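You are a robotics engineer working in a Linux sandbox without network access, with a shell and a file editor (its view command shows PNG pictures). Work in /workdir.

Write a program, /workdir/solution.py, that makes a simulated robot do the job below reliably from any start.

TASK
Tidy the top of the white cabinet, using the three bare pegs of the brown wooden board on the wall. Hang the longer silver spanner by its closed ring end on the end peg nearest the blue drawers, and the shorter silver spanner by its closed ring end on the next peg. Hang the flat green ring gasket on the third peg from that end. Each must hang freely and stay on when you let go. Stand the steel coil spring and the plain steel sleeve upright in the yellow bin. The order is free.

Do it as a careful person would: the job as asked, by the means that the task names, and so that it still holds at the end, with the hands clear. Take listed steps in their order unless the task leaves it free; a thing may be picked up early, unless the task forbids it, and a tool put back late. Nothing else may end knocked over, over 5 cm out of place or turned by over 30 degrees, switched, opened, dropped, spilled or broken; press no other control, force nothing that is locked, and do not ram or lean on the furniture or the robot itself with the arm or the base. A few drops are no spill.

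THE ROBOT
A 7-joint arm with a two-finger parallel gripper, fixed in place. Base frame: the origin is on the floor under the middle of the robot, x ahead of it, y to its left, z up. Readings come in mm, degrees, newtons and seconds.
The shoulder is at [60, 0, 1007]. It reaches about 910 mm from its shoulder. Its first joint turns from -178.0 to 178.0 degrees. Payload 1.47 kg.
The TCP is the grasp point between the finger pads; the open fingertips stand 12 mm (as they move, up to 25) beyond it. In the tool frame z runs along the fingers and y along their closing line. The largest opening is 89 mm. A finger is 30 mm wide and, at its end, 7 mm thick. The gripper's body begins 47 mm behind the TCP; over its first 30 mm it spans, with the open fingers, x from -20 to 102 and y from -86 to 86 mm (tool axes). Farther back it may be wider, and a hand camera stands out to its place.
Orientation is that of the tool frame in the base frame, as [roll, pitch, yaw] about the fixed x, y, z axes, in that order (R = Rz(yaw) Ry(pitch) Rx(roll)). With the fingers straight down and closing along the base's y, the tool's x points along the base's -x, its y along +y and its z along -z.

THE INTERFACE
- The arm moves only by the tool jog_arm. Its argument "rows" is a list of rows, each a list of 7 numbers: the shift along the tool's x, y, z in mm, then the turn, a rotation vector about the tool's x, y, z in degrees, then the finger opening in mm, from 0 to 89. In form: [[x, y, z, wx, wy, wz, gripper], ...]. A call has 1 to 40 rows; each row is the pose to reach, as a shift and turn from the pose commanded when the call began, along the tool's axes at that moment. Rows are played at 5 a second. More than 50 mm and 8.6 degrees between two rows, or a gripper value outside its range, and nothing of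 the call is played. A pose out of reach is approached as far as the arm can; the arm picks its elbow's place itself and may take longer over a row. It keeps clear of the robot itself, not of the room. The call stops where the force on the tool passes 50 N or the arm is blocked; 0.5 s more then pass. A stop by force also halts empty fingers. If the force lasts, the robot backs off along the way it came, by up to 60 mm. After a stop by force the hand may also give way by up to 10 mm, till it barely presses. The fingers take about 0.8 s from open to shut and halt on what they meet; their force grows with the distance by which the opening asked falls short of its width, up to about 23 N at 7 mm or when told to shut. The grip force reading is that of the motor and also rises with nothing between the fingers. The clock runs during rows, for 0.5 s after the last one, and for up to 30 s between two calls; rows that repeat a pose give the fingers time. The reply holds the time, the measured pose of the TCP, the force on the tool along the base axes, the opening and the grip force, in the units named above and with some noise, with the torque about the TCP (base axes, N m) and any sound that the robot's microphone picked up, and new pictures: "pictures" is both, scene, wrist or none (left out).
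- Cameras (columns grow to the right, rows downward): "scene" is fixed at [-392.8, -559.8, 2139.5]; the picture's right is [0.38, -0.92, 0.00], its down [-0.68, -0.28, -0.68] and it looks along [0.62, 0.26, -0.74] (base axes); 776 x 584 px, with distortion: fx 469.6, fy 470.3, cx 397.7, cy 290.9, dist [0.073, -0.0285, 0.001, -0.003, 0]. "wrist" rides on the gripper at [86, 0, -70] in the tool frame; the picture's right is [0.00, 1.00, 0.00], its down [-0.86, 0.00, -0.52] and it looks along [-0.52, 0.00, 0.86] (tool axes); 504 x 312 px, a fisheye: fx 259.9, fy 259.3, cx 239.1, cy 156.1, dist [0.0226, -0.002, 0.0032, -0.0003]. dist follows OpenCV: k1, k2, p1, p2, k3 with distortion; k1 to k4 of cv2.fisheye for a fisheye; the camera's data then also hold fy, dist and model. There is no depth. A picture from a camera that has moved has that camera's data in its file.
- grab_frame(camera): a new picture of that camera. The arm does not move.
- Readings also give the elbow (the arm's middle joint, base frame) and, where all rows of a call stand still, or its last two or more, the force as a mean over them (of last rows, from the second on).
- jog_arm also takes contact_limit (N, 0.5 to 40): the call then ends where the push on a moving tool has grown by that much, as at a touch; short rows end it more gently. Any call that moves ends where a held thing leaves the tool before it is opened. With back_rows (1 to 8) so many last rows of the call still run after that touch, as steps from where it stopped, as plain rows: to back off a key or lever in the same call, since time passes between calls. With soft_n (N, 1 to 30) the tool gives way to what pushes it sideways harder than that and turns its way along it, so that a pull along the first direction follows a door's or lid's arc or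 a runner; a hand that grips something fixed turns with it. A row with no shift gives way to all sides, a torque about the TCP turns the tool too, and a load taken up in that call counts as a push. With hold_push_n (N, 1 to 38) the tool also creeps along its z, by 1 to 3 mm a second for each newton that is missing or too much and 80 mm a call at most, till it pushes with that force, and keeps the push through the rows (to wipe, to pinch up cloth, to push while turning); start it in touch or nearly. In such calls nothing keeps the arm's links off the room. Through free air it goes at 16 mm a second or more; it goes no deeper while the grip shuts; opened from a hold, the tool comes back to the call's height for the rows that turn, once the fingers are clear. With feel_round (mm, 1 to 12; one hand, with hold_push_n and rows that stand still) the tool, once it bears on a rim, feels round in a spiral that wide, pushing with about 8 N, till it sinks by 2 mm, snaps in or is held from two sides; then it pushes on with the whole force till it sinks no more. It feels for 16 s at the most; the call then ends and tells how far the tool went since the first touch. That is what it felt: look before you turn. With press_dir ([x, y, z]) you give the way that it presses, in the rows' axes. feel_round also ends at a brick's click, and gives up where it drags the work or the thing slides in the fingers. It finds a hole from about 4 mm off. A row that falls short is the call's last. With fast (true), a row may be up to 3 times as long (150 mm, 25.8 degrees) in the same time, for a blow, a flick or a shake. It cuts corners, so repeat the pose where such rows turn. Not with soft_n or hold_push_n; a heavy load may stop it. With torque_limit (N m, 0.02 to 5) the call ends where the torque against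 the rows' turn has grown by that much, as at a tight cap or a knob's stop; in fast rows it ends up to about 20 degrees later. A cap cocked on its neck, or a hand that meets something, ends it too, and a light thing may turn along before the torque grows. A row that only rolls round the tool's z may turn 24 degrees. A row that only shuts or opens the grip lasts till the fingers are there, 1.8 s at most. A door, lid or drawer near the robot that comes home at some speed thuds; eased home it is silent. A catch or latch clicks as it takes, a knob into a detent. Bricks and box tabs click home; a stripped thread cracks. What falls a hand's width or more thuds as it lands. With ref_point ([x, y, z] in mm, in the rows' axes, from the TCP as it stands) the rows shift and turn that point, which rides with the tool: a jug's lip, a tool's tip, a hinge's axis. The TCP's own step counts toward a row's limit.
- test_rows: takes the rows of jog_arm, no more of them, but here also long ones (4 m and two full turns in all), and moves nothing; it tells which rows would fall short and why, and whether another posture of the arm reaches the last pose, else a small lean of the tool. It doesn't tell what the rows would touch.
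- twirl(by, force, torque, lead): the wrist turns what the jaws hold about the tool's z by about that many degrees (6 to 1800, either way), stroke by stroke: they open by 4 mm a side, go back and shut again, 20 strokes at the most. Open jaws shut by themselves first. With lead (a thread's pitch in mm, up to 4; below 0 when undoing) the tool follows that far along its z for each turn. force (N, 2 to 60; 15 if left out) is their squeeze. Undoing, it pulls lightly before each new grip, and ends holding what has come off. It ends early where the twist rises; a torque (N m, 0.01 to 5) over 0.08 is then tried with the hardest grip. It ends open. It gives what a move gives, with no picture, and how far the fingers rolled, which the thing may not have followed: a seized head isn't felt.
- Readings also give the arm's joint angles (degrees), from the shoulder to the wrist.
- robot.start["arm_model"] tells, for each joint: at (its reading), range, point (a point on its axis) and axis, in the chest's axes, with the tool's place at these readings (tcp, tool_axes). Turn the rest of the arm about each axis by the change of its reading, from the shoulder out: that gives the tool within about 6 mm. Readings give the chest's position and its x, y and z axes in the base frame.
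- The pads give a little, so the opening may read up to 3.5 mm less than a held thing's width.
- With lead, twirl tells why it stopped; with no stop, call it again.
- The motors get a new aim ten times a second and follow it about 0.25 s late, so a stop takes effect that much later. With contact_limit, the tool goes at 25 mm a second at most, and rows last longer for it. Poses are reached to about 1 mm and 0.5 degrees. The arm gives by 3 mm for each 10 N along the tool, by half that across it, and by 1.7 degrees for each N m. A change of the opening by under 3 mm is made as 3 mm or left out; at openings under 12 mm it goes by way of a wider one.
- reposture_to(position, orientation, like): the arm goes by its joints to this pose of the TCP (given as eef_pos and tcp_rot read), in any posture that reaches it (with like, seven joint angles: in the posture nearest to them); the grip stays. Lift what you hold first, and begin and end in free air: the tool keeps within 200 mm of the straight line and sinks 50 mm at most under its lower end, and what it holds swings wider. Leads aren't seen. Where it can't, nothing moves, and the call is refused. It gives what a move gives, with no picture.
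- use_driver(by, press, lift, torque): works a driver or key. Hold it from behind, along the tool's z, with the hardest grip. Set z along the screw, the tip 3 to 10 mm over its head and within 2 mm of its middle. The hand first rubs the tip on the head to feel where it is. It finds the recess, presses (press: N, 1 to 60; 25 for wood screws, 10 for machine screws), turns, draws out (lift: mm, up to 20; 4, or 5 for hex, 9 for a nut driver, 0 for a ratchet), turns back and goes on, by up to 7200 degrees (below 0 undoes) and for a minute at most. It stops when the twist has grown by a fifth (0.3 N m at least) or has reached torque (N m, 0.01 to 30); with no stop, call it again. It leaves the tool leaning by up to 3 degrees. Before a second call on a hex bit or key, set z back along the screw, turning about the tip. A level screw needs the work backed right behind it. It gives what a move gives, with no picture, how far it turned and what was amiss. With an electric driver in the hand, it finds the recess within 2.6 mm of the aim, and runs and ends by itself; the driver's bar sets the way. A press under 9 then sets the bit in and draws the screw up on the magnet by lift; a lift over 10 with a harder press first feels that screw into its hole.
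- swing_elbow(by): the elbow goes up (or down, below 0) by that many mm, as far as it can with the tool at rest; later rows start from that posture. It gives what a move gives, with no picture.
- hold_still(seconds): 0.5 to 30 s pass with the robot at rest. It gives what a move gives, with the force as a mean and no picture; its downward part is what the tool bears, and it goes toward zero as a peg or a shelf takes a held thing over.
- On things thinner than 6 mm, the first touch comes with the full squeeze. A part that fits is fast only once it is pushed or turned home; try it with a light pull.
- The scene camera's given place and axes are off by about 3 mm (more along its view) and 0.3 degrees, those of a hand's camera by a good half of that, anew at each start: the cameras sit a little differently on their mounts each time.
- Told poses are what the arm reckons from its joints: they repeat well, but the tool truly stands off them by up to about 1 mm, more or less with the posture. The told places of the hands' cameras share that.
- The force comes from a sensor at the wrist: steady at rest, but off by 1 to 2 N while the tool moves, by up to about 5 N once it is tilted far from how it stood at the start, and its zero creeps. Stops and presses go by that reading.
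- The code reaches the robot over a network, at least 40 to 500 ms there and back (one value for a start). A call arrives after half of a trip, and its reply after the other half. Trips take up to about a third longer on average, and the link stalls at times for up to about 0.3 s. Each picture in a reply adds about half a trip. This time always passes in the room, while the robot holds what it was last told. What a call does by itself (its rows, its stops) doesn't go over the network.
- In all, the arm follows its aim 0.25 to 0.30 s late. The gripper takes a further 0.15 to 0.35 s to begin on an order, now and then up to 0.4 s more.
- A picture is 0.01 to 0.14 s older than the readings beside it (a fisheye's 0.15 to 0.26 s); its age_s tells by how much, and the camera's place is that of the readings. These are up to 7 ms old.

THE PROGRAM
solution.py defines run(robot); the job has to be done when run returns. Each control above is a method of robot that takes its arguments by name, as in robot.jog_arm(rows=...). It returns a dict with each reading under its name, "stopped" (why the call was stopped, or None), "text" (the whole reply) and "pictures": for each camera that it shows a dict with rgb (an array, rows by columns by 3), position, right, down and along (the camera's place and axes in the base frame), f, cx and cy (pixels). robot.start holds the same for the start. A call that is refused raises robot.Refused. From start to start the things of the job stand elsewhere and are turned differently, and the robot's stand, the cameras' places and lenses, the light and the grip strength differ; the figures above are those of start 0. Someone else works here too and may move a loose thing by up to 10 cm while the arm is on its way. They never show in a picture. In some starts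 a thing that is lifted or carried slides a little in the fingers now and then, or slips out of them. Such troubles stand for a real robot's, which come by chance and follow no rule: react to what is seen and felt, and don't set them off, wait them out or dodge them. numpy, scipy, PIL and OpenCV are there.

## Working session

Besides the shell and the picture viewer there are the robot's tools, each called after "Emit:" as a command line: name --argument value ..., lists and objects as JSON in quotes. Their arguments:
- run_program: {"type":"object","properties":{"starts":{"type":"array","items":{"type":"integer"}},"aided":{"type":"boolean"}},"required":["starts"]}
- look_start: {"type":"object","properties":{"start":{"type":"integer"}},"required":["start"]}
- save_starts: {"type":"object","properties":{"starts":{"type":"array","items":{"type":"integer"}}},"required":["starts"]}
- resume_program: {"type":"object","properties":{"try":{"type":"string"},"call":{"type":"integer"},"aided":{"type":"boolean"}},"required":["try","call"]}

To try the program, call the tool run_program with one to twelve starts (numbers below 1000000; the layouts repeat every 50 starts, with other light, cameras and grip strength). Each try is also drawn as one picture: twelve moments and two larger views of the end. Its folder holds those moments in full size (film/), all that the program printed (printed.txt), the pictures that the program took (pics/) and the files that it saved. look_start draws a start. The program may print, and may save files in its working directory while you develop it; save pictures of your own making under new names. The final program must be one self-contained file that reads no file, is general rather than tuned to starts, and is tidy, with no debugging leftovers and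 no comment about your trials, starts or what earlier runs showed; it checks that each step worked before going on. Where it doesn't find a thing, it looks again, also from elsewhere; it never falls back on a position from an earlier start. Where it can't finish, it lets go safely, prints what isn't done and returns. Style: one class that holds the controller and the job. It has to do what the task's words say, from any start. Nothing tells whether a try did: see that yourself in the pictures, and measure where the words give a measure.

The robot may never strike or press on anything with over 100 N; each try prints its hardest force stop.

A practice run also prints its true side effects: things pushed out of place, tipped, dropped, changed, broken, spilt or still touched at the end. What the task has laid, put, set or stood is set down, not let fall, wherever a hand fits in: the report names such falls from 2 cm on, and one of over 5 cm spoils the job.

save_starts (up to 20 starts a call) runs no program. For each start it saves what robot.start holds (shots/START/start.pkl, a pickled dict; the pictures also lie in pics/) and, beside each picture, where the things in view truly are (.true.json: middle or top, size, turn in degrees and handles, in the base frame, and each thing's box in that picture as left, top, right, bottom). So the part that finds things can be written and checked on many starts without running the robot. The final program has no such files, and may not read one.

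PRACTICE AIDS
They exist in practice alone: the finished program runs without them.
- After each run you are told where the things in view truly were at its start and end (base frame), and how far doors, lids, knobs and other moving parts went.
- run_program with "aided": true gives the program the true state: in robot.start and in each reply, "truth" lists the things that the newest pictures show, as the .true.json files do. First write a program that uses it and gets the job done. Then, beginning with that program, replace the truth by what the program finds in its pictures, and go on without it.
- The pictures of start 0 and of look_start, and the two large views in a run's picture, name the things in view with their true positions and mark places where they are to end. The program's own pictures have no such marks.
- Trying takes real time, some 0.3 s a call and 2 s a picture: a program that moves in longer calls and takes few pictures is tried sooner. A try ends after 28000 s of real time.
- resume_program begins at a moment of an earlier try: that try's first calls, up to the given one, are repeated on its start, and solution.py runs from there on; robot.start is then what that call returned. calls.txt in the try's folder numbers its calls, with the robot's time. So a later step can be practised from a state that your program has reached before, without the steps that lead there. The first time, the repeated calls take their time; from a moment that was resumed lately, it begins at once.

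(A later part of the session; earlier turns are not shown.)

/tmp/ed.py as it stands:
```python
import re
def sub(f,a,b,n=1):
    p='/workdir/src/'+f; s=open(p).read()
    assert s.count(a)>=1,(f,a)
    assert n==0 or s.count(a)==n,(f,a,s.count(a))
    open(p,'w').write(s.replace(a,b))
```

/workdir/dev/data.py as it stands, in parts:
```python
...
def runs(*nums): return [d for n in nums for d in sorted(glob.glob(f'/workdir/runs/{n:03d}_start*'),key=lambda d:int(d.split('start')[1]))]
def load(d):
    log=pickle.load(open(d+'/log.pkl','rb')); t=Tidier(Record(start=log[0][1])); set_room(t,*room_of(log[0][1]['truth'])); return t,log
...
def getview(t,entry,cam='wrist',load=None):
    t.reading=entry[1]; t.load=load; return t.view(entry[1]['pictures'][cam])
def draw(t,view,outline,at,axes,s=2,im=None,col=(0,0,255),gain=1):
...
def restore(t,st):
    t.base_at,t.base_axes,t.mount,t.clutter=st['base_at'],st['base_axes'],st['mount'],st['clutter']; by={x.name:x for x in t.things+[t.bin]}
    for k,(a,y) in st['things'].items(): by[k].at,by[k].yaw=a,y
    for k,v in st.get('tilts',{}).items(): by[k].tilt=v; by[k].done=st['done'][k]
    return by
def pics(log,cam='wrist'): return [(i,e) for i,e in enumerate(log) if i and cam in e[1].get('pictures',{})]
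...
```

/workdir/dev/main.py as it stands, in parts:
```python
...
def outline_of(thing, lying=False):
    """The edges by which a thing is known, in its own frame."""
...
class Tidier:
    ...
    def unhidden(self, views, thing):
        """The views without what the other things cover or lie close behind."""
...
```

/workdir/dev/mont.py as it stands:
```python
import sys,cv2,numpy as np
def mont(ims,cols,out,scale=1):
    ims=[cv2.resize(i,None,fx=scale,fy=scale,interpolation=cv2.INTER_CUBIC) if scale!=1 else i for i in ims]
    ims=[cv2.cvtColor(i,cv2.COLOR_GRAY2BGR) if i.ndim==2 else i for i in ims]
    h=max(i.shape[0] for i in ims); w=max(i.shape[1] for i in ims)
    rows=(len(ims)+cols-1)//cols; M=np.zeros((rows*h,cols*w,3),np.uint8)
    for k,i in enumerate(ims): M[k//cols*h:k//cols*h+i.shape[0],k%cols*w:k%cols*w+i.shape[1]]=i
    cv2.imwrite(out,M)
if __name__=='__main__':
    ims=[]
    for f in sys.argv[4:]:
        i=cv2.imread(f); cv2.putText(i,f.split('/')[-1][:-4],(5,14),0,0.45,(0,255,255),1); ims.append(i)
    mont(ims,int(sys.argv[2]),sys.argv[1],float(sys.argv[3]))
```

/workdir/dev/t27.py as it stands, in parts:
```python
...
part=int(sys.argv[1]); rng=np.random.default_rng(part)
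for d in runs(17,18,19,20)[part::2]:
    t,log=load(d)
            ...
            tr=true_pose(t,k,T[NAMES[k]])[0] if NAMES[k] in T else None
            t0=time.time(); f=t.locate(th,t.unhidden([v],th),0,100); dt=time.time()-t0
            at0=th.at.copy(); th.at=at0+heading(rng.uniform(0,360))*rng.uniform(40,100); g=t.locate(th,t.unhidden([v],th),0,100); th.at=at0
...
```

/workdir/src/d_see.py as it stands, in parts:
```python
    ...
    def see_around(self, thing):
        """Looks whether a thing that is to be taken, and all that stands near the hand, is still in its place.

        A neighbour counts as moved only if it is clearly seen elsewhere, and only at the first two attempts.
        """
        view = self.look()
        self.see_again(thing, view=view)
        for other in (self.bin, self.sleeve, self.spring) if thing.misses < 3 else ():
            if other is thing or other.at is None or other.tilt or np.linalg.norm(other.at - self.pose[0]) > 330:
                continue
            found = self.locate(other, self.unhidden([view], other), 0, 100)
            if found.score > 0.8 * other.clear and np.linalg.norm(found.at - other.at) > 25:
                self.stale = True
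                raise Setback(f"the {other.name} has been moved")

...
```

```bash
cd /workdir; awk '/PLAN ring gasket/{f=1} f{print} /left the fingers/{exit}' runs/021_start23/calls.log | cut -c1-200 | tail -16; echo; awk '/PLAN coil spring/{f=1} f{print} /SAY Setback: the ring gasket is not/{exit}' runs/021_start23/calls.log | grep -v "survey>look_down" | cut -c1-190 | tail -32
```

```text
   locate take>go_in>see_around>see_again gasket 1 0.57 [-107.2 -868.8  900. ] 0 err [ 0.3 -1.4  0. ]
   locate take>go_in>see_around sleeve 1 0.09 [ -18.4 -857.   900. ] 0 tilt 0/0 err [-99.   -9.2   0. ]
   locate take>go_in>see_around spring 1 0.38 [ -23.2 -986.6  900. ] 0 tilt 0/0 err [1.  1.2 0. ]
108 take>jog jog 1 t 171.7 at [-107.4 -827.8  931.6] q [-70  -7  -1 130   0  57 -27] F [-0.2, 0.7, -0.3] w 43.6   real 0.7
109 take>jog jog 6 t 173.4 at [-106.9 -828.2  924. ] q [-70  -6  -1 131   0  55 -26] F [-0.2, 0.7, 0.2] w 43.2 stopped in row 6: the force on the tool changed by as much as was asked; the commanded po
110 take>grip jog 8 t 176.8 at [-105.7 -828.5  925.2] q [-70  -6  -1 131   0  55 -26] F [-0.2, 1.3, 6.7] w 27.6   real 3.1
111 take>back_out>jog jog 11 t 179.6 at [-107.9 -827.2 1020.6] q [-69 -11  -2 120   0  71 -26] F [-0.3, 0.6, -0.9] w 27.6   real 3.8
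113 take>look ['wrist']
   fit take>see_load 0.50 [-0.6  1.   2.7 -0.4]
114 hang>travel>get_to>sweep>sweep rep 0 t 183.4 at [-110.1 -715.  1083.8] q [-41 -28 -37 133  39  72 -92] F [-1.0, 0.1, -1.4] w 27.6   real 3.3
115 hang>travel>get_to>sweep>sweep>sweep rep 0 t 184.8 at [-109.3 -694.3 1137.2] q [ -28  -36  -53  140   59   74 -126] F [-1.1, 0.3, -1.7] w 27.6   real 1.8
116 hang>travel>get_to>sweep>sweep>sweep>sweep rep 0 t 186.0 at [-108.4 -698.5 1160. ] q [ -22  -40  -61  143   69   74 -143] F [-1.2, 0.1, -2.0] w 27.6   real 1.4
117 hang>travel>get_to>sweep>sweep>sweep>sweep rep 0 t 187.1 at [-105.3 -713.5 1173.2] q [ -16  -44  -69  146   80   75 -160] F [-1.2, 0.5, -2.5] w 27.6   real 1.5
118 hang>travel>get_to>sweep>sweep rep 0 t 188.7 at [ -58.5 -455.3 1326.9] q [  -6  -33  -28  128   94   52 -130] F [-1.3, 0.0, -2.1] w 26.0   real 2.8
119 hang>travel>get_to>sweep>sweep rep 0 t 190.4 at [-271.8 -154.6 1412.1] q [   2  -23   10  110  106   32 -100] F [-1.1, 1.1, -1.8] w 0.0 the held thing left the tool; the commanded pose is now the 
SAY Setback: the ring gasket left the fingers.

211 take>grip jog 4 t 347.8 at [ -25.4 -989.2  958.4] q [-77   4  -5 125   2  22  -2] F [-1.3, 1.1, -0.7] w 43.6   real 1.7
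212 take>back_out>jog jog 11 t 350.6 at [ -24.1 -986.3 1058.6] q [-76  -2  -6 115  -1  38   1] F [-1.2, 0.7, -1.8] w 43.6   real 2.9
214 take>look ['wrist']
   slide true [-1.2 -0.8 -0.1] tilt 1
215 stand_in_bin>set_down>travel>get_to>sweep rep 0 t 353.3 at [  51.2 -968.5 1062.4] q [-75   9  -4 100  15  44 -29] F [-1.2, 0.9, -1.7] w 43.6   real 1.8
217 stand_in_bin>set_down>watch>look ['wrist']
   slide true [-0.9 -0.3  0.1] tilt 0
   locate stand_in_bin>set_down>watch>see_again bin 1 0.49 [ 211.8 -996.1  900. ] -175 err [1.8 0.2 0. ] -0.8
218 stand_in_bin>set_down>go_in>jog jog 20 t 359.5 at [ 136.9 -987.8 1018.9] q [-71  27  -7  82  18  44 -28] F [-1.2, 0.9, -1.4] w 27.6 stopped in row 15: the held thing left the tool; the c
SAY Setback: the coil spring left the fingers.
219 back_out>jog jog 14 t 362.9 at [  51.  -968.7 1062.2] q [-71   9  -9 100  16  44 -30] F [-1.1, 0.7, -1.2] w 0.0   real 4.5
220 survey>grip jog 4 t 365.5 at [  51.  -968.7 1062.1] q [-71   9  -9 100  16  44 -30] F [-1.0, 0.5, -1.1] w 88.8   real 2.7
   locate survey>search bin 5 0.67 [ 210.2 -997.   900. ] 186 err [ 0.3 -0.8  0. ] -0.3
   locate survey>search gasket 5 0.10 [  231.5 -1181.5   900. ] 0 err [  547.4 -1129.    900. ]
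239 survey>search>look_down>face>get_to>sweep rep 0 t 393.3 at [   39.3 -1061.4  1061. ] q [-84  15  -8  99  60  42 -77] F [-1.3, 0.7, -1.5] w 88.8   real 11.2
240 survey>search>look_down>face>get_to>sweep rep 0 t 394.5 at [  128.2 -1151.2  1018.7] q [-81  39  -9  76  76  27 -84] F [-1.8, 0.8, -1.7] w 88.8   real 2.2
242 survey>search>look_down>look ['wrist']
   locate survey>search gasket 6 0.09 [  230.5 -1181.    900. ] 0 err [  546.4 -1128.5   900. ]
243 survey>search>look_down>face>get_to>sweep rep 0 t 397.5 at [  104.8 -1162.9  1053. ] q [-95  37   4  73  63  35 -82] F [-1.2, 0.8, -1.8] w 88.8   real 2.0
245 survey>search>look_down>look ['wrist']
   locate survey>search gasket 7 0.09 [  230.5 -1181.    900. ] 0 err [  546.4 -1128.5   900. ]
   locate survey>search sleeve 7 0.50 [ 268.  -992.5  904. ] 0 tilt 0/0 err [ 0.4 -0.9  0. ]
   locate survey>search spring 7 0.23 [  123.  -1012.8   904. ] 0 tilt 0/90 err [-25.8  -0.1   3. ]
   locate survey>search spring 7 0.41 [  123.3 -1019.3   925.5] 10 tilt 90/90 err [-0.8 -2.5 -0.5] 3
246 survey>look_at_pegs>face>get_to>sweep rep 0 t 413.6 at [   99.5 -1148.8  1062.1] q [-89  36  -7  70  64  47 -81] F [-1.4, 0.7, -2.0] w 88.8   real 15.0
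247 survey>look_at_pegs>face>get_to>sweep rep 0 t 414.8 at [   62.1 -1144.9  1060.9] q [-80  27 -15  85  59  35 -83] F [-1.3, 0.6, -1.6] w 88.8   real 1.5
248 survey>look_at_pegs>face>get_to>sweep rep 0 t 417.1 at [-203.8 -889.8 1340.3] q [-68 -20 -37  88  42 100  -3] F [-1.6, 0.6, -1.5] w 88.8   real 4.3
249 survey>look_at_pegs>face>get_to>sweep>sweep rep 0 t 418.6 at [ -18.5 -581.1 1412.4] q [-42 -13 -17  84  57  81 -35] F [-1.6, 0.6, -1.7] w 88.8   real 2.0
250 survey>look_at_pegs>face>get_to>sweep>sweep rep 0 t 420.0 at [-133.8 -215.  1464.5] q [-13  -6   1  81  71  61 -67] F [-1.7, 0.7, -1.3] w 88.8   real 1.8
252 survey>look_at_pegs>look ['wrist']
   fit survey>seen_done 0.08 [-73.   -5.9  22.8  -6.8]
SAY Setback: the ring gasket is not found.
```

```bash
cd /workdir; for s in 24 25 29; do grep -B2 -A0 -E "has been moved" runs/021_start$s/calls.log | cut -c1-170; grep "TRUTH" runs/021_start$s/calls.log; done; cat dev/slides.py dev/carries.py | head -50
```

```text
   locate take>go_in>see_around sleeve 1 0.39 [ 146.2 -843.3  900. ] 0 tilt 0/0 err [0.3 2.2 0. ]
   locate take>go_in>see_around spring 1 0.33 [  -16.6 -1081.    904. ] 0 tilt 0/0 err [ 71.3 -96.2   4. ]
SAY Setback: the coil spring has been moved.
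--
   locate take>go_in>see_around sleeve 1 0.39 [ 146.4 -843.2  900. ] 0 tilt 0/0 err [0.  2.4 0. ]
   locate take>go_in>see_around spring 1 0.35 [  -15.5 -1078.9   904. ] 0 tilt 0/0 err [ 71.8 -93.8   4. ]
SAY Setback: the coil spring has been moved.
   TRUTH moved sleeve [671.0, -262.0, 935.0] [638.0, -165.0, 935.0] tilt 0
   TRUTH moved sleeve [638.0, -165.0, 935.0] [611.0, -221.0, 935.0] tilt 0
   locate take>see_around>see_again short 1 0.60 [ -80.3 -751.9  900. ] 180 err [0.4 1.5 0. ] -0.2
   locate take>see_around spring 1 0.42 [ 126.5 -808.2  900. ] 0 tilt 0/0 err [-110.5    9.8    0. ]
SAY Setback: the coil spring has been moved.
--
   locate take>see_around>see_again short 1 0.68 [ -80.7 -752.2  900. ] 180 err [0.1 1.3 0. ] -0.2
   locate take>see_around spring 1 0.40 [ 126.6 -808.4  900. ] 0 tilt 0/0 err [-110.3    9.7    0. ]
SAY Setback: the coil spring has been moved.
   locate take>see_around sleeve 1 0.24 [ 146.8 -707.4  900. ] 0 tilt 0/0 err [-48.8  98.3   0. ]
   locate take>see_around spring 1 0.33 [ 122.5 -702.2  900. ] 0 tilt 0/0 err [-106.4  -19.5    0. ]
SAY Setback: the coil spring has been moved.
import sys; sys.path.insert(0,'/workdir/dev')
from data import *
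np.set_printoptions(precision=1,suppress=True,linewidth=200)
KEY={'longer spanner':'long','shorter spanner':'short','ring gasket':'gasket','sleeve':'sleeve','coil spring':'spring'}
for d in runs(*map(int,sys.argv[1:])):
    try: log=pickle.load(open(d+'/log.pkl','rb'))
    except Exception: continue
    prev=None; last=None; out=[]; picks=0
    for i,(tag,r,st) in enumerate(log):
        if not st: continue
        ld=st['load'] or prev; new=st['load'] and not prev; prev=st['load']
        if not ld: last=None; continue
        key=KEY[ld[0]]
        if new:
            picks+=1; t0=log[i-1][1]['time']; rr=log[i-1][1]; x=[x for x in rr.get('truth',[]) if x['name']==NAMES[key]]
            last=Rotation.from_euler('xyz',rr['tcp_rot'],degrees=True).as_matrix().T@(np.array(x[0]['centre'])-rr['eef_pos']) if x else None
        x=[x for x in r.get('truth',[]) if x['name']==NAMES[key]]
        if not st['load'] and 'grip' in tag: continue
        R=Rotation.from_euler('xyz',r['tcp_rot'],degrees=True).as_matrix()
        if x:
            p=R.T@(np.array(x[0]['centre'])-r['eef_pos'])
            if last is not None and np.linalg.norm(p-last)>2.5: out.append(f"  {i} {key} {tag[-30:]} dt {r['time']-t0:.1f} z {r['eef_pos'][2]:.0f} w {r['gripper_width']} d {p-last} g {-R[2]*10} {'LOST' if not st['load'] else ''}")
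            last=p
        elif not st['load']: out.append(f"  {i} {key} {tag[-30:]} dt {r['time']-t0:.1f} z {r['eef_pos'][2]:.0f} LOST unseen g {-R[2]*10}")
    print(d.split('/')[-1],'picks',picks); print(*out,sep='\n',end='\n' if out else '')
import sys; sys.path.insert(0,'/workdir/dev')
from data import *
np.set_printoptions(precision=1,suppress=True,linewidth=200)
KEY={'longer spanner':'long','shorter spanner':'short','ring gasket':'gasket','sleeve':'sleeve','coil spring':'spring'}
H={'sleeve':70,'spring':50}
for d in runs(*map(int,sys.argv[1:])):
    if int(d.split('start')[1]) not in (5,6,8,13,14,19): continue
    try: log=pickle.load(open(d+'/log.pkl','rb'))
    except Exception: continue
    print(d.split('/')[-1]); cur=None
    def fin():
        print(f"  {cur['i']} {cur['key']:6} {cur['hold']} force {cur['force']} dur {cur['t']-cur['t0']:.0f} path {cur['path']:.0f} {cur['ev']}")
    for i,(tag,r,st) in enumerate(log):
        if i and tag.endswith('take>grip') and r['gripper_width']<58 and r['finger_force']>12 and st['load'] is None and log[i+1][0].startswith('take>back_out'):
            ld=log[i+1][2]['load']; key=KEY[ld[0]] if ld else '?'
            R=Rotation.from_euler('xyz',r['tcp_rot'],degrees=True).as_matrix()
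            x=min(r['truth'],key=lambda x:np.linalg.norm(np.subtract(x['centre'],r['eef_pos'])) if x['name'] in NAMES.values() and 'bin' not in x['name'] else 1e9)
            key=[k for k in NAMES if NAMES[k]==x['name']][0]
            p=R.T@(np.array(x['centre'])-r['eef_pos']); tilt=np.degrees(np.arccos(-R[2,2])); hold=f'tilt {tilt:.0f}'
            if key in H and x['tilt']<10:
                g=-R[2]; top=p-g*H[key]/2; tip=fingertip(44); ov=min((tip-top[2])/g[2],(-15-top[0])/g[0] if g[0]<-.01 else 99); hold+=f' overlap {ov:.0f}'
            cur=dict(i=i,key=key,hold=hold,force=r['finger_force'],t0=r['time'],t=r['time'],path=0,at=r['eef_pos'],ev='',p=p)
            continue
        if not cur: continue
        if 'grip' in tag: fin(); cur=None; continue
```

```bash
cd /workdir; python dev/slides.py 19 20 21 | cut -c1-150
```

```text
019_start5 picks 5
  46 long hang>travel>sweep dt 13.8 z 1224 w 22.1 d [-2.   0.1 -3.7] g [-0.7  9.7 -2.4] 
  54 long hang>jog dt 28.4 z 1328 w 22.1 d [-3.7 -0.2  2.3] g [-10.    0.    0.2] 
  81 short hang>travel>sweep dt 15.6 z 1184 w 15.1 d [ 3.1 -0.2 -0.6] g [ 0.1  9.7 -2.3] 
  82 short hang>travel>sweep dt 18.2 z 1361 w 15.1 d [-5.1  0.1 -3.1] g [-9.9  0.  -1.4] 
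019_start8 picks 8
  231 sleeve take>back_out>jog dt 4.0 z 1033 w 43.5 d [-5.6  0.9  6.1] g [-6.6  0.   7.5] 
019_start13 picks 7
  46 long travel>sweep>sweep>sweep>sweep dt 13.6 z 1055 w 22.4 d [ 5.6 -1.  -1.2] g [ 8.9  4.3 -1.3] 
  47 long hang>travel>sweep dt 16.7 z 1154 w 22.0 d [ -0.5  -0.  -10.5] g [-4.5  8.3 -3.2] 
  80 short travel>sweep>sweep>sweep>sweep dt 10.6 z 1064 w 15.2 d [ 3.2 -0.5  1.9] g [ 8.4 -4.1  3.5] 
  234 spring ey>look_down>face>travel>sweep dt 28.1 z 1175 w 42.4 d [-2.7  0.1  5.8] g [-5.3  0.   8.5] 
  238 spring k_down>face>travel>sweep>sweep dt 34.2 z 1129 w 20.4 d [-102.1   31.   167. ] g [-8.3 -0.5  5.6] LOST
019_start14 picks 5
  176 sleeve d_in_bin>set_down>travel>sweep dt 9.5 z 1072 w 43.6 d [-4.5 -0.5  4.6] g [-7.7  0.   6.4] 
020_start15 picks 5
  52 long hang>travel>get_to>sweep>sweep dt 26.9 z 1121 w 22.4 d [-1.6 -0.7  5.3] g [-1.5  3.1  9.4] 
  57 long hang>travel>get_to>sweep>sweep dt 34.9 z 1494 w 22.0 d [-7.2 -0.5 -5.7] g [-8.9  2.9 -3.4] 
  58 long hang>travel>get_to>sweep>sweep dt 37.5 z 1356 w 22.4 d [-5.3  0.6 -1.3] g [-9.9  0.  -1.3] 
  221 sleeve tand_in_bin>set_down>go_in>jog dt 12.7 z 983 w 42.4 d [-4.6 -0.4  3.8] g [-8.3 -0.   5.6] 
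020_start16 picks 9
  46 long get_to>sweep>sweep>sweep>sweep dt 13.8 z 1208 w 22.0 d [-0.5  0.1  4. ] g [-6.   0.3  8. ] 
  48 long hang>travel>get_to>sweep>sweep dt 17.1 z 1291 w 22.3 d [-7.8  0.2  1.9] g [-9.7 -2.1  1.3] 
  49 long hang>travel>get_to>sweep dt 18.9 z 1341 w 22.3 d [-3.7  0.1  0.8] g [-8.4 -5.  -2. ] 
  84 short hang>travel>get_to>sweep dt 17.4 z 1361 w 15.1 d [-2.6  0.6 -1.4] g [-9.9  0.  -1.4] 
  245 spring park>set_down>go_in>jog dt 8.4 z 1019 w 39.1 d [-7.9  0.7 75.4] g [-0. -0. 10.] LOST
  335 sleeve down>travel>get_to>sweep>sweep dt 7.6 z 1037 w 9.6 d [-198.7  -15.   -22.3] g [-5.7 -0.4  8.2] LOST
  370 sleeve down>travel>get_to>sweep>sweep dt 8.2 z 1056 w 42.3 d [-5.3 -0.   1.8] g [-9.1 -0.   4.2] 
020_start17 picks 6
020_start18 picks 5
  53 long hang>travel>get_to>sweep dt 21.8 z 1354 w 22.6 d [-2.9 -1.5 -0.1] g [-9.9  0.1 -1.4] 
  93 short hang>settle>jog dt 22.0 z 1379 w 15.2 d [-4.  -0.6  0.7] g [-9.1 -0.   4. ] 
020_start19 picks 7
  42 long k>set_down>travel>get_to>sweep dt 5.2 z 1024 w 22.4 d [-0.5  0.2  2.5] g [ 0.  0. 10.] 
  65 long hang>travel>get_to>sweep>sweep dt 7.1 z 1100 w 22.4 d [-0.5 -0.8  6.6] g [-1.8  7.2  6.7] 
  76 long hang>jog dt 25.0 z 1330 w 22.0 d [-6.5 -0.2  1.7] g [-9.9  0.   1.5] 
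  101 short get_to>sweep>sweep>sweep>sweep dt 8.9 z 1218 w 15.0 d [0.6 0.2 4.6] g [-0.9 -8.8  4.6] 
  102 short get_to>sweep>sweep>sweep>sweep dt 9.7 z 1220 w 0.0 d [ -25.1 -263.8  147.5] g [-0.9 -8.8  4.6] LOST
020_start20 picks 6
020_start21 picks 5
020_start22 picks 5
021_start23 picks 6
  46 long hang>travel>get_to>sweep>sweep dt 11.6 z 1599 w 22.4 d [-4.9  0.6 -1.7] g [-7.1 -7.  -0.9] 
  82 short get_to>sweep>sweep>sweep>sweep dt 10.6 z 1134 w 15.2 d [-3.1 -1.1 -0.3] g [-9.5 -1.8 -2.6] 
  119 gasket hang>travel>get_to>sweep>sweep dt 13.6 z 1412 w 0.0 d [-1397.9  -132.   -124.8] g [-9.9 -0.3 -1.4] LOST
  162 sleeve take>back_out>jog dt 3.0 z 1069 w 42.4 d [-16.1  -0.7  15.1] g [-7.1 -0.   7.1] 
  218 spring tand_in_bin>set_down>go_in>jog dt 11.7 z 1019 w 27.6 d [-18.9  12.6  55.6] g [-4.9 -0.   8.7] LOST
021_start24 picks 5
  47 long hang>travel>get_to>sweep dt 15.6 z 1160 w 22.3 d [-3.1 -0.8 -4.4] g [-3.5 -9.1 -2.2] 
  51 long hang>travel>get_to>sweep>sweep dt 24.4 z 1355 w 22.1 d [-5.4 -1.  -0.4] g [-9.9  0.  -1.3] 
  58 long hang>jog dt 37.4 z 1336 w 22.1 d [-3.8 -0.4  3.8] g [-10.   -0.    0.2] 
  142 short hang>travel>get_to>sweep>sweep dt 17.9 z 1362 w 15.1 d [-4.9 -0.1 -0.8] g [-9.9 -0.  -1.6] 
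021_start25 picks 5
021_start26 picks 6
  53 long hang>travel>get_to>sweep dt 39.5 z 1278 w 22.4 d [-4.3 -0.9 -2. ] g [-9.5  0.2 -3.2] 
  54 long hang>travel>get_to>sweep dt 43.2 z 1290 w 22.0 d [-3.   0.  -2.9] g [-9.1 -2.6 -3.4] 
  55 long hang>travel>get_to>sweep dt 57.3 z 1333 w 22.0 d [ -5.4  -0.3 -13.3] g [-2.6 -9.3 -2.7] 
  128 gasket hang>travel>get_to>sweep>sweep dt 7.8 z 1175 w 0.0 d [-143.    37.5  200.4] g [-6.3  2.1  7.5] LOST
021_start27 picks 5
021_start28 picks 7
021_start29 picks 5
021_start66 picks 6
```

```bash
cd /workdir; python - <<'E'
import sys; sys.path.insert(0,'/workdir/dev')
from data import *
ims=[]
for d,n,at in (('021_start24',75,(-16.6,-1081,904)),('021_start25',69,(126.5,-808.2,900)),('021_start29',32,(122.5,-702.2,900))):
    t,log=load('/workdir/runs/'+d); i,e=[(i,e) for i,e in pics(log) if i<n][-1]; restore(t,e[2]); v=getview(t,e)
    v=t.unhidden([v],t.spring)[0]
    im=draw(t,v,outline_of(t.spring),np.array(at),None,s=1.3); im=draw(t,v,outline_of(t.spring),t.spring.at,None,s=1.3,im=im,col=(0,255,0)); ims.append(im)
mont(ims,3,'/tmp/m.png',1)
E
```

```text
(no output)
```

View /tmp/m.png

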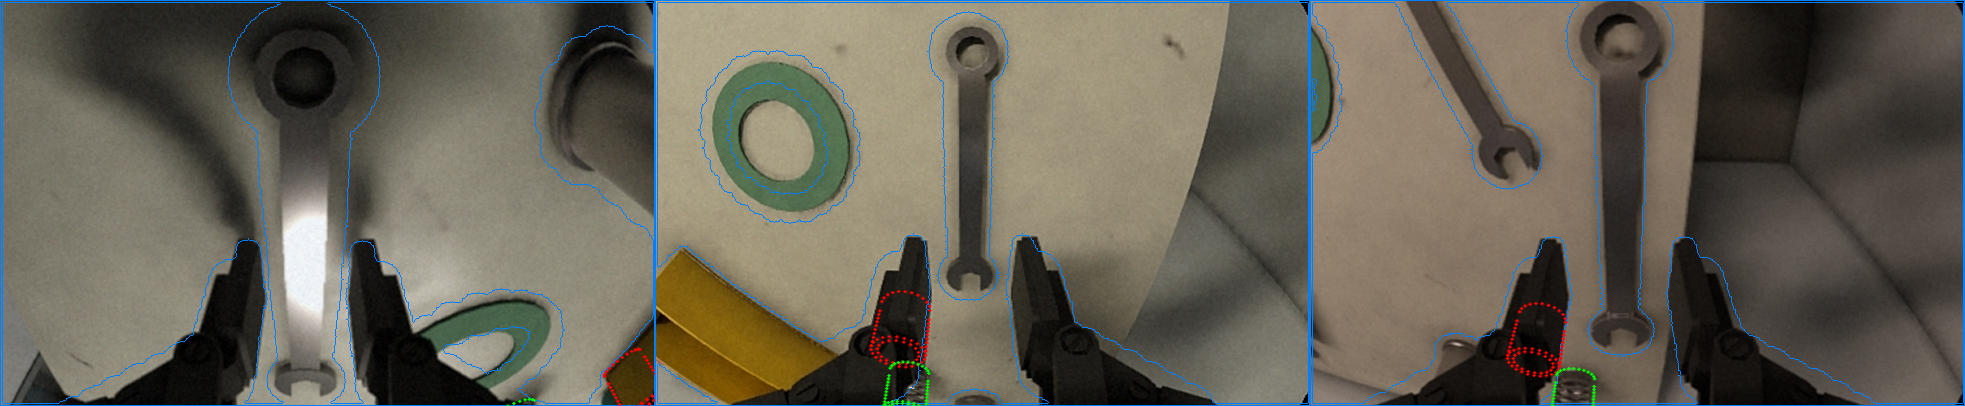

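```bash
cd /workdir; cat > dev/t29.py <<'E'
import sys; sys.path.insert(0,'/workdir/dev')
from data import *
np.set_printoptions(precision=1,suppress=True,linewidth=200)
for d in runs(*map(int,sys.argv[1:])):
    log=pickle.load(open(d+'/log.pkl','rb')); s=''; prev=None
    for i,(tag,r,st) in enumerate(log):
        if not st: continue
        ld=st['load'] or prev; prev=st['load']
        if not ld or ld[0]!='ring gasket' or 'grip' in tag or 'shift' in tag: continue
        x=[x for x in r.get('truth',[]) if x['name']=='ring gasket']
        R=Rotation.from_euler('xyz',r['tcp_rot'],degrees=True).as_matrix()
        if 'look' in tag: continue
        p=R.T@(np.array(x[0]['centre'])-r['eef_pos']) if x else None
        s+=f" | {i} {np.degrees(np.arcsin(R[2,2])):.0f}° w{r['gripper_width']} "+(f"{p[0]:.0f},{p[2]:.0f}" if x else '-')
    print(d[-7:],s)
E
python dev/t29.py 19 20 21 | cut -c1-330
```

```text
_start5  | 176 -90° w25.9 -1,23 | 179 -44° w25.9 -1,24 | 180 -16° w25.9 -0,24 | 181 -3° w25.9 0,24 | 182 11° w25.9 0,23 | 183 14° w25.9 0,24 | 184 9° w25.9 -1,24 | 187 6° w25.9 -0,24 | 190 6° w25.9 0,23 | 191 6° w25.9 -1,23
_start8  | 131 -90° w25.2 -3,23 | 134 -39° w25.2 -3,24 | 135 -9° w25.2 -3,23 | 136 5° w25.2 -3,24 | 137 18° w25.2 -3,23 | 138 16° w25.2 -3,23 | 139 8° w25.2 -2,24 | 142 6° w25.2 -3,24 | 145 6° w25.2 -2,24 | 146 6° w25.2 -2,24 | 147 6° w25.2 -2,24
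start13  | 112 -89° w26.4 -1,23 | 115 -39° w26.4 0,23 | 116 -13° w26.4 0,23 | 117 -1° w26.4 1,23 | 118 6° w26.4 1,23 | 119 9° w26.4 1,23 | 122 6° w26.4 1,23 | 123 6° w26.4 1,24 | 126 6° w26.4 1,23 | 127 6° w26.4 1,23
start14  | 114 -90° w28.8 0,23 | 117 -43° w28.8 0,23 | 118 -17° w28.8 -0,23 | 119 -5° w28.8 0,24 | 120 5° w28.8 1,23 | 121 11° w28.8 0,23 | 122 16° w28.8 -0,23 | 123 18° w28.8 0,23 | 124 21° w28.8 0,24 | 125 8° w28.8 1,23 | 128 6° w28.8 -0,24 | 129 6° w28.8 -0,23 | 132 7° w28.8 -0,24 | 133 7° w28.8 -0,24 | 134 7° w28.8 0,24
start15  | 120 -90° w28.9 0,24 | 123 -45° w28.9 0,24 | 124 -15° w28.9 0,24 | 125 0° w28.9 0,24 | 126 15° w28.9 0,24 | 127 17° w28.9 0,25 | 128 8° w28.9 0,24 | 131 6° w28.9 -0,24 | 134 5° w28.9 0,24 | 135 6° w28.9 -1,24
start16  | 111 -90° w28.1 0,23 | 114 -29° w28.4 -0,24 | 115 -0° w28.1 -1,24 | 116 22° w28.1 0,24 | 117 11° w28.1 -1,24 | 118 10° w27.5 -0,23 | 121 8° w27.5 -0,23 | 124 8° w27.5 -1,23 | 125 7° w27.5 -1,23 | 126 8° w27.5 -0,24
start17  | 118 -90° w28.5 -0,24 | 121 -45° w28.5 -0,24 | 122 -3° w28.5 0,24 | 123 13° w28.5 0,24 | 124 19° w28.5 0,23 | 125 9° w28.5 -1,24 | 128 6° w28.5 -1,24 | 131 6° w28.5 -0,24 | 132 6° w28.5 -0,24
start18  | 117 -90° w28.1 -0,23 | 120 -46° w28.1 -0,25 | 121 -34° w28.1 -0,24 | 122 -21° w28.1 0,24 | 123 -10° w28.1 0,24 | 124 1° w28.1 0,24 | 125 18° w27.4 -1,24 | 126 8° w27.4 -1,23 | 129 7° w27.4 -1,24 | 132 6° w27.4 -0,24 | 133 6° w27.4 -1,24
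start19  | 170 -90° w25.9 -1,23 | 173 10° w25.9 -1,24 | 174 3° w25.5 -0,23 | 175 8° w25.5 -0,23 | 178 8° w25.5 -0,23 | 181 7° w25.5 -1,23 | 182 7° w25.5 -0,23
start20  | 134 -90° w26.1 -0,24 | 137 -28° w26.1 -1,24 | 138 21° w26.1 -0,24 | 139 14° w26.1 -2,24 | 140 9° w26.1 -1,24 | 143 7° w26.1 -1,24 | 144 7° w26.1 -1,23 | 147 7° w26.1 -1,24 | 148 7° w26.1 -1,24
start21  | 111 -90° w26.2 -0,24 | 114 -45° w26.2 -0,23 | 115 -20° w26.2 -1,24 | 116 -7° w26.2 -1,23 | 117 6° w26.2 0,23 | 118 11° w26.2 -0,24 | 119 8° w26.2 -1,24 | 122 7° w26.2 -1,24 | 123 7° w26.2 -1,24 | 126 7° w26.2 -1,24 | 127 7° w26.2 -1,23
start22  | 114 -90° w27.9 0,24 | 117 -40° w27.9 0,24 | 118 -18° w27.9 -0,23 | 119 -1° w27.9 1,23 | 120 10° w27.9 0,24 | 121 8° w27.9 -0,23 | 124 7° w27.9 0,24 | 127 6° w27.9 -0,24 | 128 6° w27.9 -0,24
start23  | 111 -90° w27.6 -0,23 | 114 -37° w27.6 0,23 | 115 -6° w27.6 0,24 | 116 9° w27.6 0,24 | 117 23° w27.6 -0,24 | 118 10° w26.0 -0,24 | 119 8° w0.0 -1398,-101
start24  | 170 -90° w27.6 1,23 | 173 -41° w27.6 1,24 | 174 -15° w27.6 1,24 | 175 7° w27.6 1,24 | 176 6° w25.9 1,24 | 177 9° w25.9 1,24 | 180 7° w25.9 1,24 | 183 6° w25.9 1,24 | 184 6° w25.9 1,24
start25  | 157 -90° w26.0 0,23 | 160 -41° w26.0 -0,24 | 161 -10° w26.0 -1,23 | 162 6° w26.0 -0,23 | 163 22° w26.0 -0,24 | 164 9° w26.0 -1,23 | 165 8° w26.0 -1,24 | 168 7° w26.0 -1,24 | 171 7° w26.0 -0,24 | 172 7° w26.0 -1,24
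start26  | 125 -90° w28.8 0,24 | 128 -49° w0.0 -142,224 | 159 -90° w28.0 -0,23 | 162 -42° w27.2 -1,24 | 163 -13° w27.2 0,24 | 164 1° w27.2 -0,24 | 165 13° w27.2 -0,24 | 166 20° w27.2 -1,24 | 167 9° w27.2 -1,24 | 170 6° w27.2 -0,24 | 171 7° w27.2 -0,24 | 174 7° w27.2 -1,23 | 175 7° w27.2 -1,24
start27  | 113 -90° w26.5 0,24 | 116 -40° w26.5 1,23 | 117 -13° w25.9 1,23 | 118 -1° w25.9 1,23 | 119 10° w25.9 1,23 | 120 11° w25.9 0,24 | 121 8° w25.9 0,23 | 124 6° w25.9 1,24 | 125 6° w25.9 0,24 | 128 6° w25.9 1,24 | 129 6° w25.9 1,23 | 130 5° w25.9 1,24
start28  | 124 -90° w28.7 0,24 | 127 -46° w28.7 -0,23 | 128 -33° w28.7 -0,24 | 129 -21° w28.7 0,23 | 130 -5° w28.7 0,24 | 131 9° w28.7 0,23 | 132 10° w28.7 -0,23 | 133 8° w28.7 -0,23 | 136 7° w28.7 0,24 | 137 7° w28.7 -0,24 | 140 7° w28.7 0,24 | 141 6° w28.7 -0,24
start29  | 134 -89° w25.9 0,24 | 137 -44° w25.9 -0,23 | 138 -30° w25.9 0,24 | 139 -15° w25.9 0,23 | 140 4° w25.9 1,23 | 141 21° w25.9 0,24 | 142 8° w25.9 0,24 | 145 7° w25.9 1,23 | 148 7° w25.9 -0,24 | 149 7° w25.9 1,23
start66  | 112 -90° w28.0 -1,24 | 115 -39° w28.0 -1,24 | 116 -15° w28.0 -0,23 | 117 6° w28.0 -1,23 | 118 3° w28.0 -1,23 | 119 9° w28.0 -0,23 | 122 8° w28.0 -1,23 | 125 7° w28.0 -1,23 | 126 7° w28.0 -0,24 | 127 7° w28.0 -1,23
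```

```bash
cd /workdir; python dev/slides.py 12 13 14 15 16 17 18 2>/dev/null | grep -E "LOST|gasket|picks" | cut -c1-140 | awk '/picks/{h=$0; next} {if(h)print h; h=""; print}'
```

```text
013_start19 picks 2
  29 long park>travel><genexpr>>sweep dt 4.2 z 1026 w 0.0 d [  1.1  16.7 102.3] g [-0.  0. 10.] LOST
016_start5 picks 4
  218 spring d_in_bin>set_down>travel>sweep dt 8.8 z 1069 w 25.6 d [-145.4  -76.9   85.3] g [-5.   1.9  8.4] LOST
016_start8 picks 6
  95 short park>set_down>jog dt 10.6 z 930 w 0.0 d [-0.3  2.6  3.9] g [-0.1  0.1 10. ] LOST
  229 spring back_out>jog dt 14.5 z 1032 w 15.9 d [-95.    1.7  -5.6] g [-6.5 -0.   7.6] LOST
016_start13 picks 5
  231 spring ey>look_down>face>travel>sweep dt 70.5 z 1128 w 11.6 d [-71.8 -34.2 179.5] g [-8.3  0.   5.6] LOST
017_start5 picks 8
  111 gasket hang>travel>sweep dt 9.9 z 1216 w 0.0 d [-814.6  221.5  840.9] g [-7.3  1.5  6.6] LOST
  153 sleeve d_in_bin>set_down>travel>sweep dt 9.3 z 1087 w 27.1 d [-108.1  -40.    91.9] g [-4.8  3.5  8. ] LOST
017_start8 picks 6
  105 short hang>jog dt 21.2 z 1334 w 0.0 d [-4.3  4.9 19.1] g [-9.9 -0.   1.1] LOST
  147 gasket hang>travel>sweep>sweep dt 5.8 z 1138 w 5.7 d [-233.4 -246.2 1098.7] g [-3.4  0.   9.4] LOST
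017_start13 picks 7
  74 short hang>travel>sweep>sweep dt 9.7 z 1358 w 0.0 d [-755.3  479.4  935.8] g [-6.5  3.6  6.7] LOST
  282 spring d_in_bin>set_down>travel>sweep dt 9.7 z 1059 w 21.2 d [-98.2  97.9  85.5] g [-5.7 -1.6  8.1] LOST
  327 sleeve rk>set_down>travel>sweep>sweep dt 6.2 z 1105 w 22.8 d [-235.1 -140.7   90.6] g [-6.   4.2  6.8] LOST
  437 spring rk>set_down>travel>sweep>sweep dt 5.6 z 1034 w 14.8 d [-10.   73.7  89.3] g [-5.4  0.9  8.4] LOST
```

```bash
cd /workdir; sed -i 's/not in (5,6,8,13,14,19)/not in (5,6,8,13,14,15,16,19,23,24,26,64)/' dev/carries.py; python dev/carries.py 16 17 18 19 20 21 | grep -E "sleeve|spring" | cut -c1-130
```

```text
  173 sleeve tilt 35 overlap 23 force 27.9 dur 4 path 131  LOST@0-131mm 0-4s z1030
  215 spring tilt 35 overlap 35 force 28.1 dur 9 path 440  LOST@335-440mm 7-9s z1069
  257 spring tilt 22 overlap 35 force 27.7 dur 3 path 100  LOST@0-100mm 0-3s z1040
  154 spring tilt 40 overlap 38 force 22.7 dur 22 path 1169  slide26@0-238mm 0-7s z1037
  211 sleeve tilt 50 overlap 26 force 23.4 dur 25 path 1483  slide3@0-238mm 0-7s z1070
  223 spring tilt 40 overlap 38 force 19.3 dur 14 path 364  slide37@0-100mm 0-3s z1038 slide5@169-295mm 5-12s z1009 LOST@295-364mm
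  267 sleeve tilt 56 overlap 17 force 19.7 dur 3 path 94  LOST@0-94mm 0-3s z1026
  306 sleeve tilt 56 overlap 36 force 20.1 dur 4 path 128  LOST@0-128mm 0-4s z1025
  167 sleeve tilt 35 overlap 24 force 27.5 dur 25 path 1487  slide3@185-526mm 5-8s z1078
  194 spring tilt 40 overlap 26 force 27.8 dur 70 path 2939  slide22@0-196mm 0-6s z1051 slide3@360-474mm 7-9s z1054 slide4@1211-12
  142 sleeve tilt 50 overlap 27 force 28.0 dur 26 path 597  slide4@349-554mm 9-20s z994
  167 spring tilt 40 overlap 20 force 27.5 dur 2 path 55  LOST@0-55mm 0-2s z994
  199 spring tilt 35 overlap 19 force 27.4 dur 22 path 514 
  149 sleeve tilt 35 overlap 22 force 27.5 dur 9 path 440  LOST@197-440mm 7-9s z1087
  192 spring tilt 35 overlap 36 force 27.6 dur 21 path 663 
  219 sleeve tilt 4 force 27.4 dur 22 path 326 
  243 sleeve tilt 29 force 28.0 dur 16 path 651 
  264 sleeve tilt 12 overlap 33 force 27.5 dur 18 path 478  slide3@380-461mm 9-14s z984
  155 spring tilt 40 overlap 37 force 22.9 dur 24 path 648 
  183 sleeve tilt 45 overlap 25 force 22.5 dur 24 path 645 
  182 spring tilt 40 overlap 37 force 19.5 dur 22 path 376 
  209 sleeve tilt 50 overlap 27 force 20.2 dur 26 path 678 
  194 sleeve tilt 35 overlap 23 force 27.4 dur 2 path 48  LOST@0-48mm 0-2s z1001
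  233 sleeve tilt 35 overlap 23 force 27.1 dur 3 path 116  LOST@0-116mm 0-3s z1032
  278 spring tilt 35 overlap 23 force 27.8 dur 10 path 407  LOST@195-407mm 7-10s z1059
  325 sleeve tilt 29 force 27.6 dur 6 path 267  LOST@100-267mm 3-6s z1105
  409 sleeve tilt 38 force 27.0 dur 24 path 683  slide48@0-182mm 0-6s z1034 slide22@349-530mm 9-11s z1090 slide13@530-586mm 11-13s
  435 spring tilt 40 force 27.7 dur 6 path 128  LOST@104-128mm 3-6s z1034
  179 sleeve tilt 50 overlap 26 force 27.8 dur 30 path 739 
  207 spring tilt 40 overlap 19 force 27.9 dur 25 path 577 
  209 sleeve tilt 35 overlap 24 force 27.7 dur 22 path 800 
  237 spring tilt 35 overlap 18 force 27.4 dur 21 path 664 
  166 spring tilt 40 overlap 38 force 20.0 dur 22 path 378 
  193 sleeve tilt 45 overlap 39 force 20.4 dur 6 path 216  LOST@0-216mm 0-6s z1028
  230 sleeve tilt 41 force 19.9 dur 18 path 529  slide8@0-137mm 0-4s z1033
  254 sleeve tilt 29 force 19.9 dur 18 path 492 
  277 sleeve tilt 40 overlap 39 force 19.5 dur 23 path 622 
  170 sleeve tilt 35 overlap 23 force 27.7 dur 18 path 329 
  192 sleeve tilt 35 overlap 23 force 27.4 dur 23 path 677 
  220 spring tilt 40 overlap 26 force 27.8 dur 34 path 1215  slide6@860-1076mm 26-28s z1175 LOST@1133-1215mm 32-34s z1129
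  268 spring tilt 22 overlap 22 force 28.3 dur 20 path 513 
  172 sleeve tilt 50 overlap 28 force 27.9 dur 26 path 574  slide6@248-347mm 8-10s z1072
  198 spring tilt 40 overlap 18 force 27.4 dur 26 path 566 
  153 sleeve tilt 35 overlap 22 force 28.0 dur 3 path 98  LOST@0-98mm 0-3s z1032
  185 sleeve tilt 22 overlap 21 force 27.5 dur 3 path 111  LOST@0-111mm 0-3s z1049
  215 sleeve tilt 38 force 27.9 dur 17 path 541  slide6@440-519mm 8-13s z983
  241 spring tilt 22 overlap 17 force 27.8 dur 21 path 494 
  144 sleeve tilt 50 overlap 27 force 20.9 dur 6 path 236  LOST@0-236mm 0-6s z1055
  179 spring tilt 40 overlap 37 force 20.8 dur 7 path 247  LOST@0-247mm 0-7s z1038
  242 spring tilt 20 force 20.2 dur 8 path 282  LOST@261-282mm 7-8s z1019
  285 spring tilt 25 force 20.7 dur 16 path 606 
  306 spring tilt 12 overlap 22 force 21.2 dur 19 path 412 
  333 sleeve tilt 42 force 20.9 dur 8 path 232  LOST@146-232mm 4-8s z1037
  367 sleeve tilt 29 force 20.9 dur 16 path 567  slide6@305-471mm 6-8s z1056
  388 sleeve tilt 22 overlap 34 force 21.1 dur 20 path 410 
  200 spring tilt 40 overlap 39 force 27.8 dur 27 path 562 
  228 sleeve tilt 45 overlap 39 force 27.7 dur 27 path 580 
  161 sleeve tilt 45 overlap 24 force 28.0 dur 15 path 295  slide22@0-99mm 0-3s z1069
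  184 sleeve tilt 45 overlap 25 force 28.2 dur 25 path 496 
  211 spring tilt 29 overlap 19 force 27.6 dur 12 path 276  LOST@179-276mm 7-12s z1019
  202 sleeve tilt 35 overlap 38 force 28.1 dur 3 path 126  LOST@0-126mm 0-3s z1051
  261 sleeve tilt 35 overlap 24 force 27.4 dur 24 path 702 
  289 spring tilt 22 overlap 21 force 28.1 dur 20 path 383 
  193 spring tilt 29 overlap 37 force 27.5 dur 24 path 614 
  221 sleeve tilt 50 overlap 26 force 27.9 dur 28 path 645 
```

```bash
cd /workdir; cat dev/lie.py; python - <<'E'
exec(open('/tmp/ed.py').read())
sub('d_see.py','''self.unhidden([view], other), 0, 100)''','''self.unhidden([view], other), 0, 100, 0.2)''')
E
python dev/off.py; sed -i 's/for d in runs(17,18,19,20)/for d in runs(18,19,20,21)/; s/th),0,100)/th),0,100,0.2)/g; s/if not (.see_again. in e\[0\] or .watch. in e\[0\])/if not e[0].startswith("take") or "see_" not in e[0]/' dev/t27.py; bash dev/two.sh t27 > /tmp/t27.txt; wc -l /tmp/t27.txt; awk '$11>25' /tmp/t27.txt | sort -k9 -n -r | head -22 | cut -c1-90
```

```text
import sys; sys.path.insert(0,'/workdir/dev')
from off import *
part=int(sys.argv[1]); N=int(sys.argv[2]); rng=np.random.default_rng(100+part+int(sys.argv[3] if len(sys.argv)>3 else 0))
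def tl(h): return f'{np.degrees(np.arccos(np.clip(-h.frame[2,2],-1,1))):.0f}'+('e' if abs(h.frame[2,1])>.5 else 'f' if h.frame[1,1]>0 else '')
def finish(t,th):
    s=''; worst=99
    for n in range(5):
        p=t.plan(th)
        if not p: return s+' NOPLAN',-99
        w=t.best_way(t.ways_to_take(th,p.hold)); s+=f' T{tl(p.hold)} {w.merit:.0f}'; worst=min(worst,w.merit)
        if p.later:
            w=t.way_to_park(th,p.hold,p.later,w.path[0][0])
            if not w: return s+' NOPARK',-99
            th.at=w.at; th.yaw=bearing(w.axes[:,1])-90; th.tilt=th.lying if w.axes[2,2]<.5 else 0; s+=f' {"LAY" if th.tilt else "PARK"}{w.merit:.0f}|'
        else:
            w=t.best_way(t.options(th,p.hold,t.bin_placings(th),2)); return s+f'/{w.merit:.0f}',worst
    return s+' LOOP',-99
if __name__=='__main__':
  for k in range(N):
    i=rng.integers(30); t=make(i)
    for x in t.things[:3]: x.done=True; x.at=t.tips[x.peg]+(0,45,-20)
    th=(t.sleeve,t.spring)[rng.integers(2)]
    while True:
        c=np.array([rng.uniform(-160,349),rng.uniform(-1200,-600),TOP]); th.yaw=rng.uniform(-180,180); th.tilt=th.lying
        if rng.random()<.2: c[0]=372-th.foot*abs(np.sin(np.radians(th.yaw)))-th.height/2*abs(np.cos(np.radians(th.yaw)))
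        c[2]=t.floor(c)+th.foot; th.at=c-heading(th.yaw)*th.height/2
        b=placed(t.thing_balls(th),th.at,axes_of(th))
        if (gaps(b[:,:3],t.obstacles([th.name,'top']))-b[:,3]).min()>-3: break
    t0=time.time(); y0=th.yaw; s,w=finish(t,th)
    print(f'{i:2d} {th.name[-6:]} x {c[0]:4.0f} y {c[1]:5.0f} yaw {y0:4.0f}','bin' if t.in_bin(c) else '   ',f'stand {t.base_at[:2]}',s,f'{time.time()-t0:.0f}s',flush=True)
775 /tmp/t27.txt
_start63 141 take>go_in>see_again>loo sleeve 83 true 71 rel 1.17 off 73 sim 1.19 73 0.11s
_start17 143 take>see_again>look sleeve 160 true 62 rel 1.06 off 61 sim 1.07 62 0.09s
_start13 140 take>go_in>see_again>loo sleeve 143 true 85 rel 1.05 off 84 sim 1.06 84 0.08s
_start16 206 take>see_again>look bin 160 true 75 rel 0.93 off 76 sim 0.92 76 0.21s
_start20 161 take>go_in>see_again>loo spring 107 true 96 rel 0.92 off 94 sim 0.93 95 0.03s
_start66 143 take>go_in>see_around>lo sleeve 89 true 70 rel 0.91 off 70 sim 0.91 70 0.17s
_start17 69 take>see_again>look sleeve 178 true 62 rel 0.81 off 62 sim 0.46 76 0.07s
_start55 172 take>go_in>see_again>loo spring 70 true 64 rel 0.76 off 60 sim 0.77 60 0.11s
_start24 229 take>go_in>see_around>lo sleeve 108 true 61 rel 0.75 off 63 sim 0.74 63 0.13s
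_start64 149 take>go_in>see_again>loo sleeve 86 true 82 rel 0.61 off 83 sim 0.58 83 0.15s
_start28 185 take>go_in>see_around>lo spring 299 true 2 rel 0.61 off 69 sim 0.61 69 0.03s
9_start8 228 take>go_in>see_again>loo spring 226 true 2 rel 0.60 off 117 sim 0.61 117 0.03
_start58 55 take>go_in>see_again>loo spring 257 true 1 rel 0.57 off 99 sim 0.55 99 0.05s
_start17 35 take>see_again>look sleeve 228 true 62 rel 0.57 off 61 sim 0.47 65 0.07s
_start58 58 take>go_in>see_again>loo spring 249 true 1 rel 0.56 off 92 sim 0.54 92 0.08s
_start58 123 take>see_again>look spring 188 true 1 rel 0.56 off 117 sim 0.56 117 0.12s
9_start8 121 take>see_again>look spring 188 true 1 rel 0.54 off 117 sim 0.54 117 0.11s
_start24 129 take>go_in>see_around>lo spring 271 true 0 rel 0.53 off 119 sim 0.29 64 0.03s
_start58 37 take>go_in>see_again>loo spring 229 true 1 rel 0.52 off 90 sim 0.52 90 0.11s
_start29 31 take>see_around>look spring 293 true 1 rel 0.52 off 80 sim 0.53 81 0.05s
_start28 114 take>see_around>look spring 187 true 1 rel 0.52 off 128 sim 0.52 128 0.17s
_start25 150 take>go_in>see_around>lo bin 249 true 2 rel 0.50 off 41 sim 0.49 42 0.27s
```

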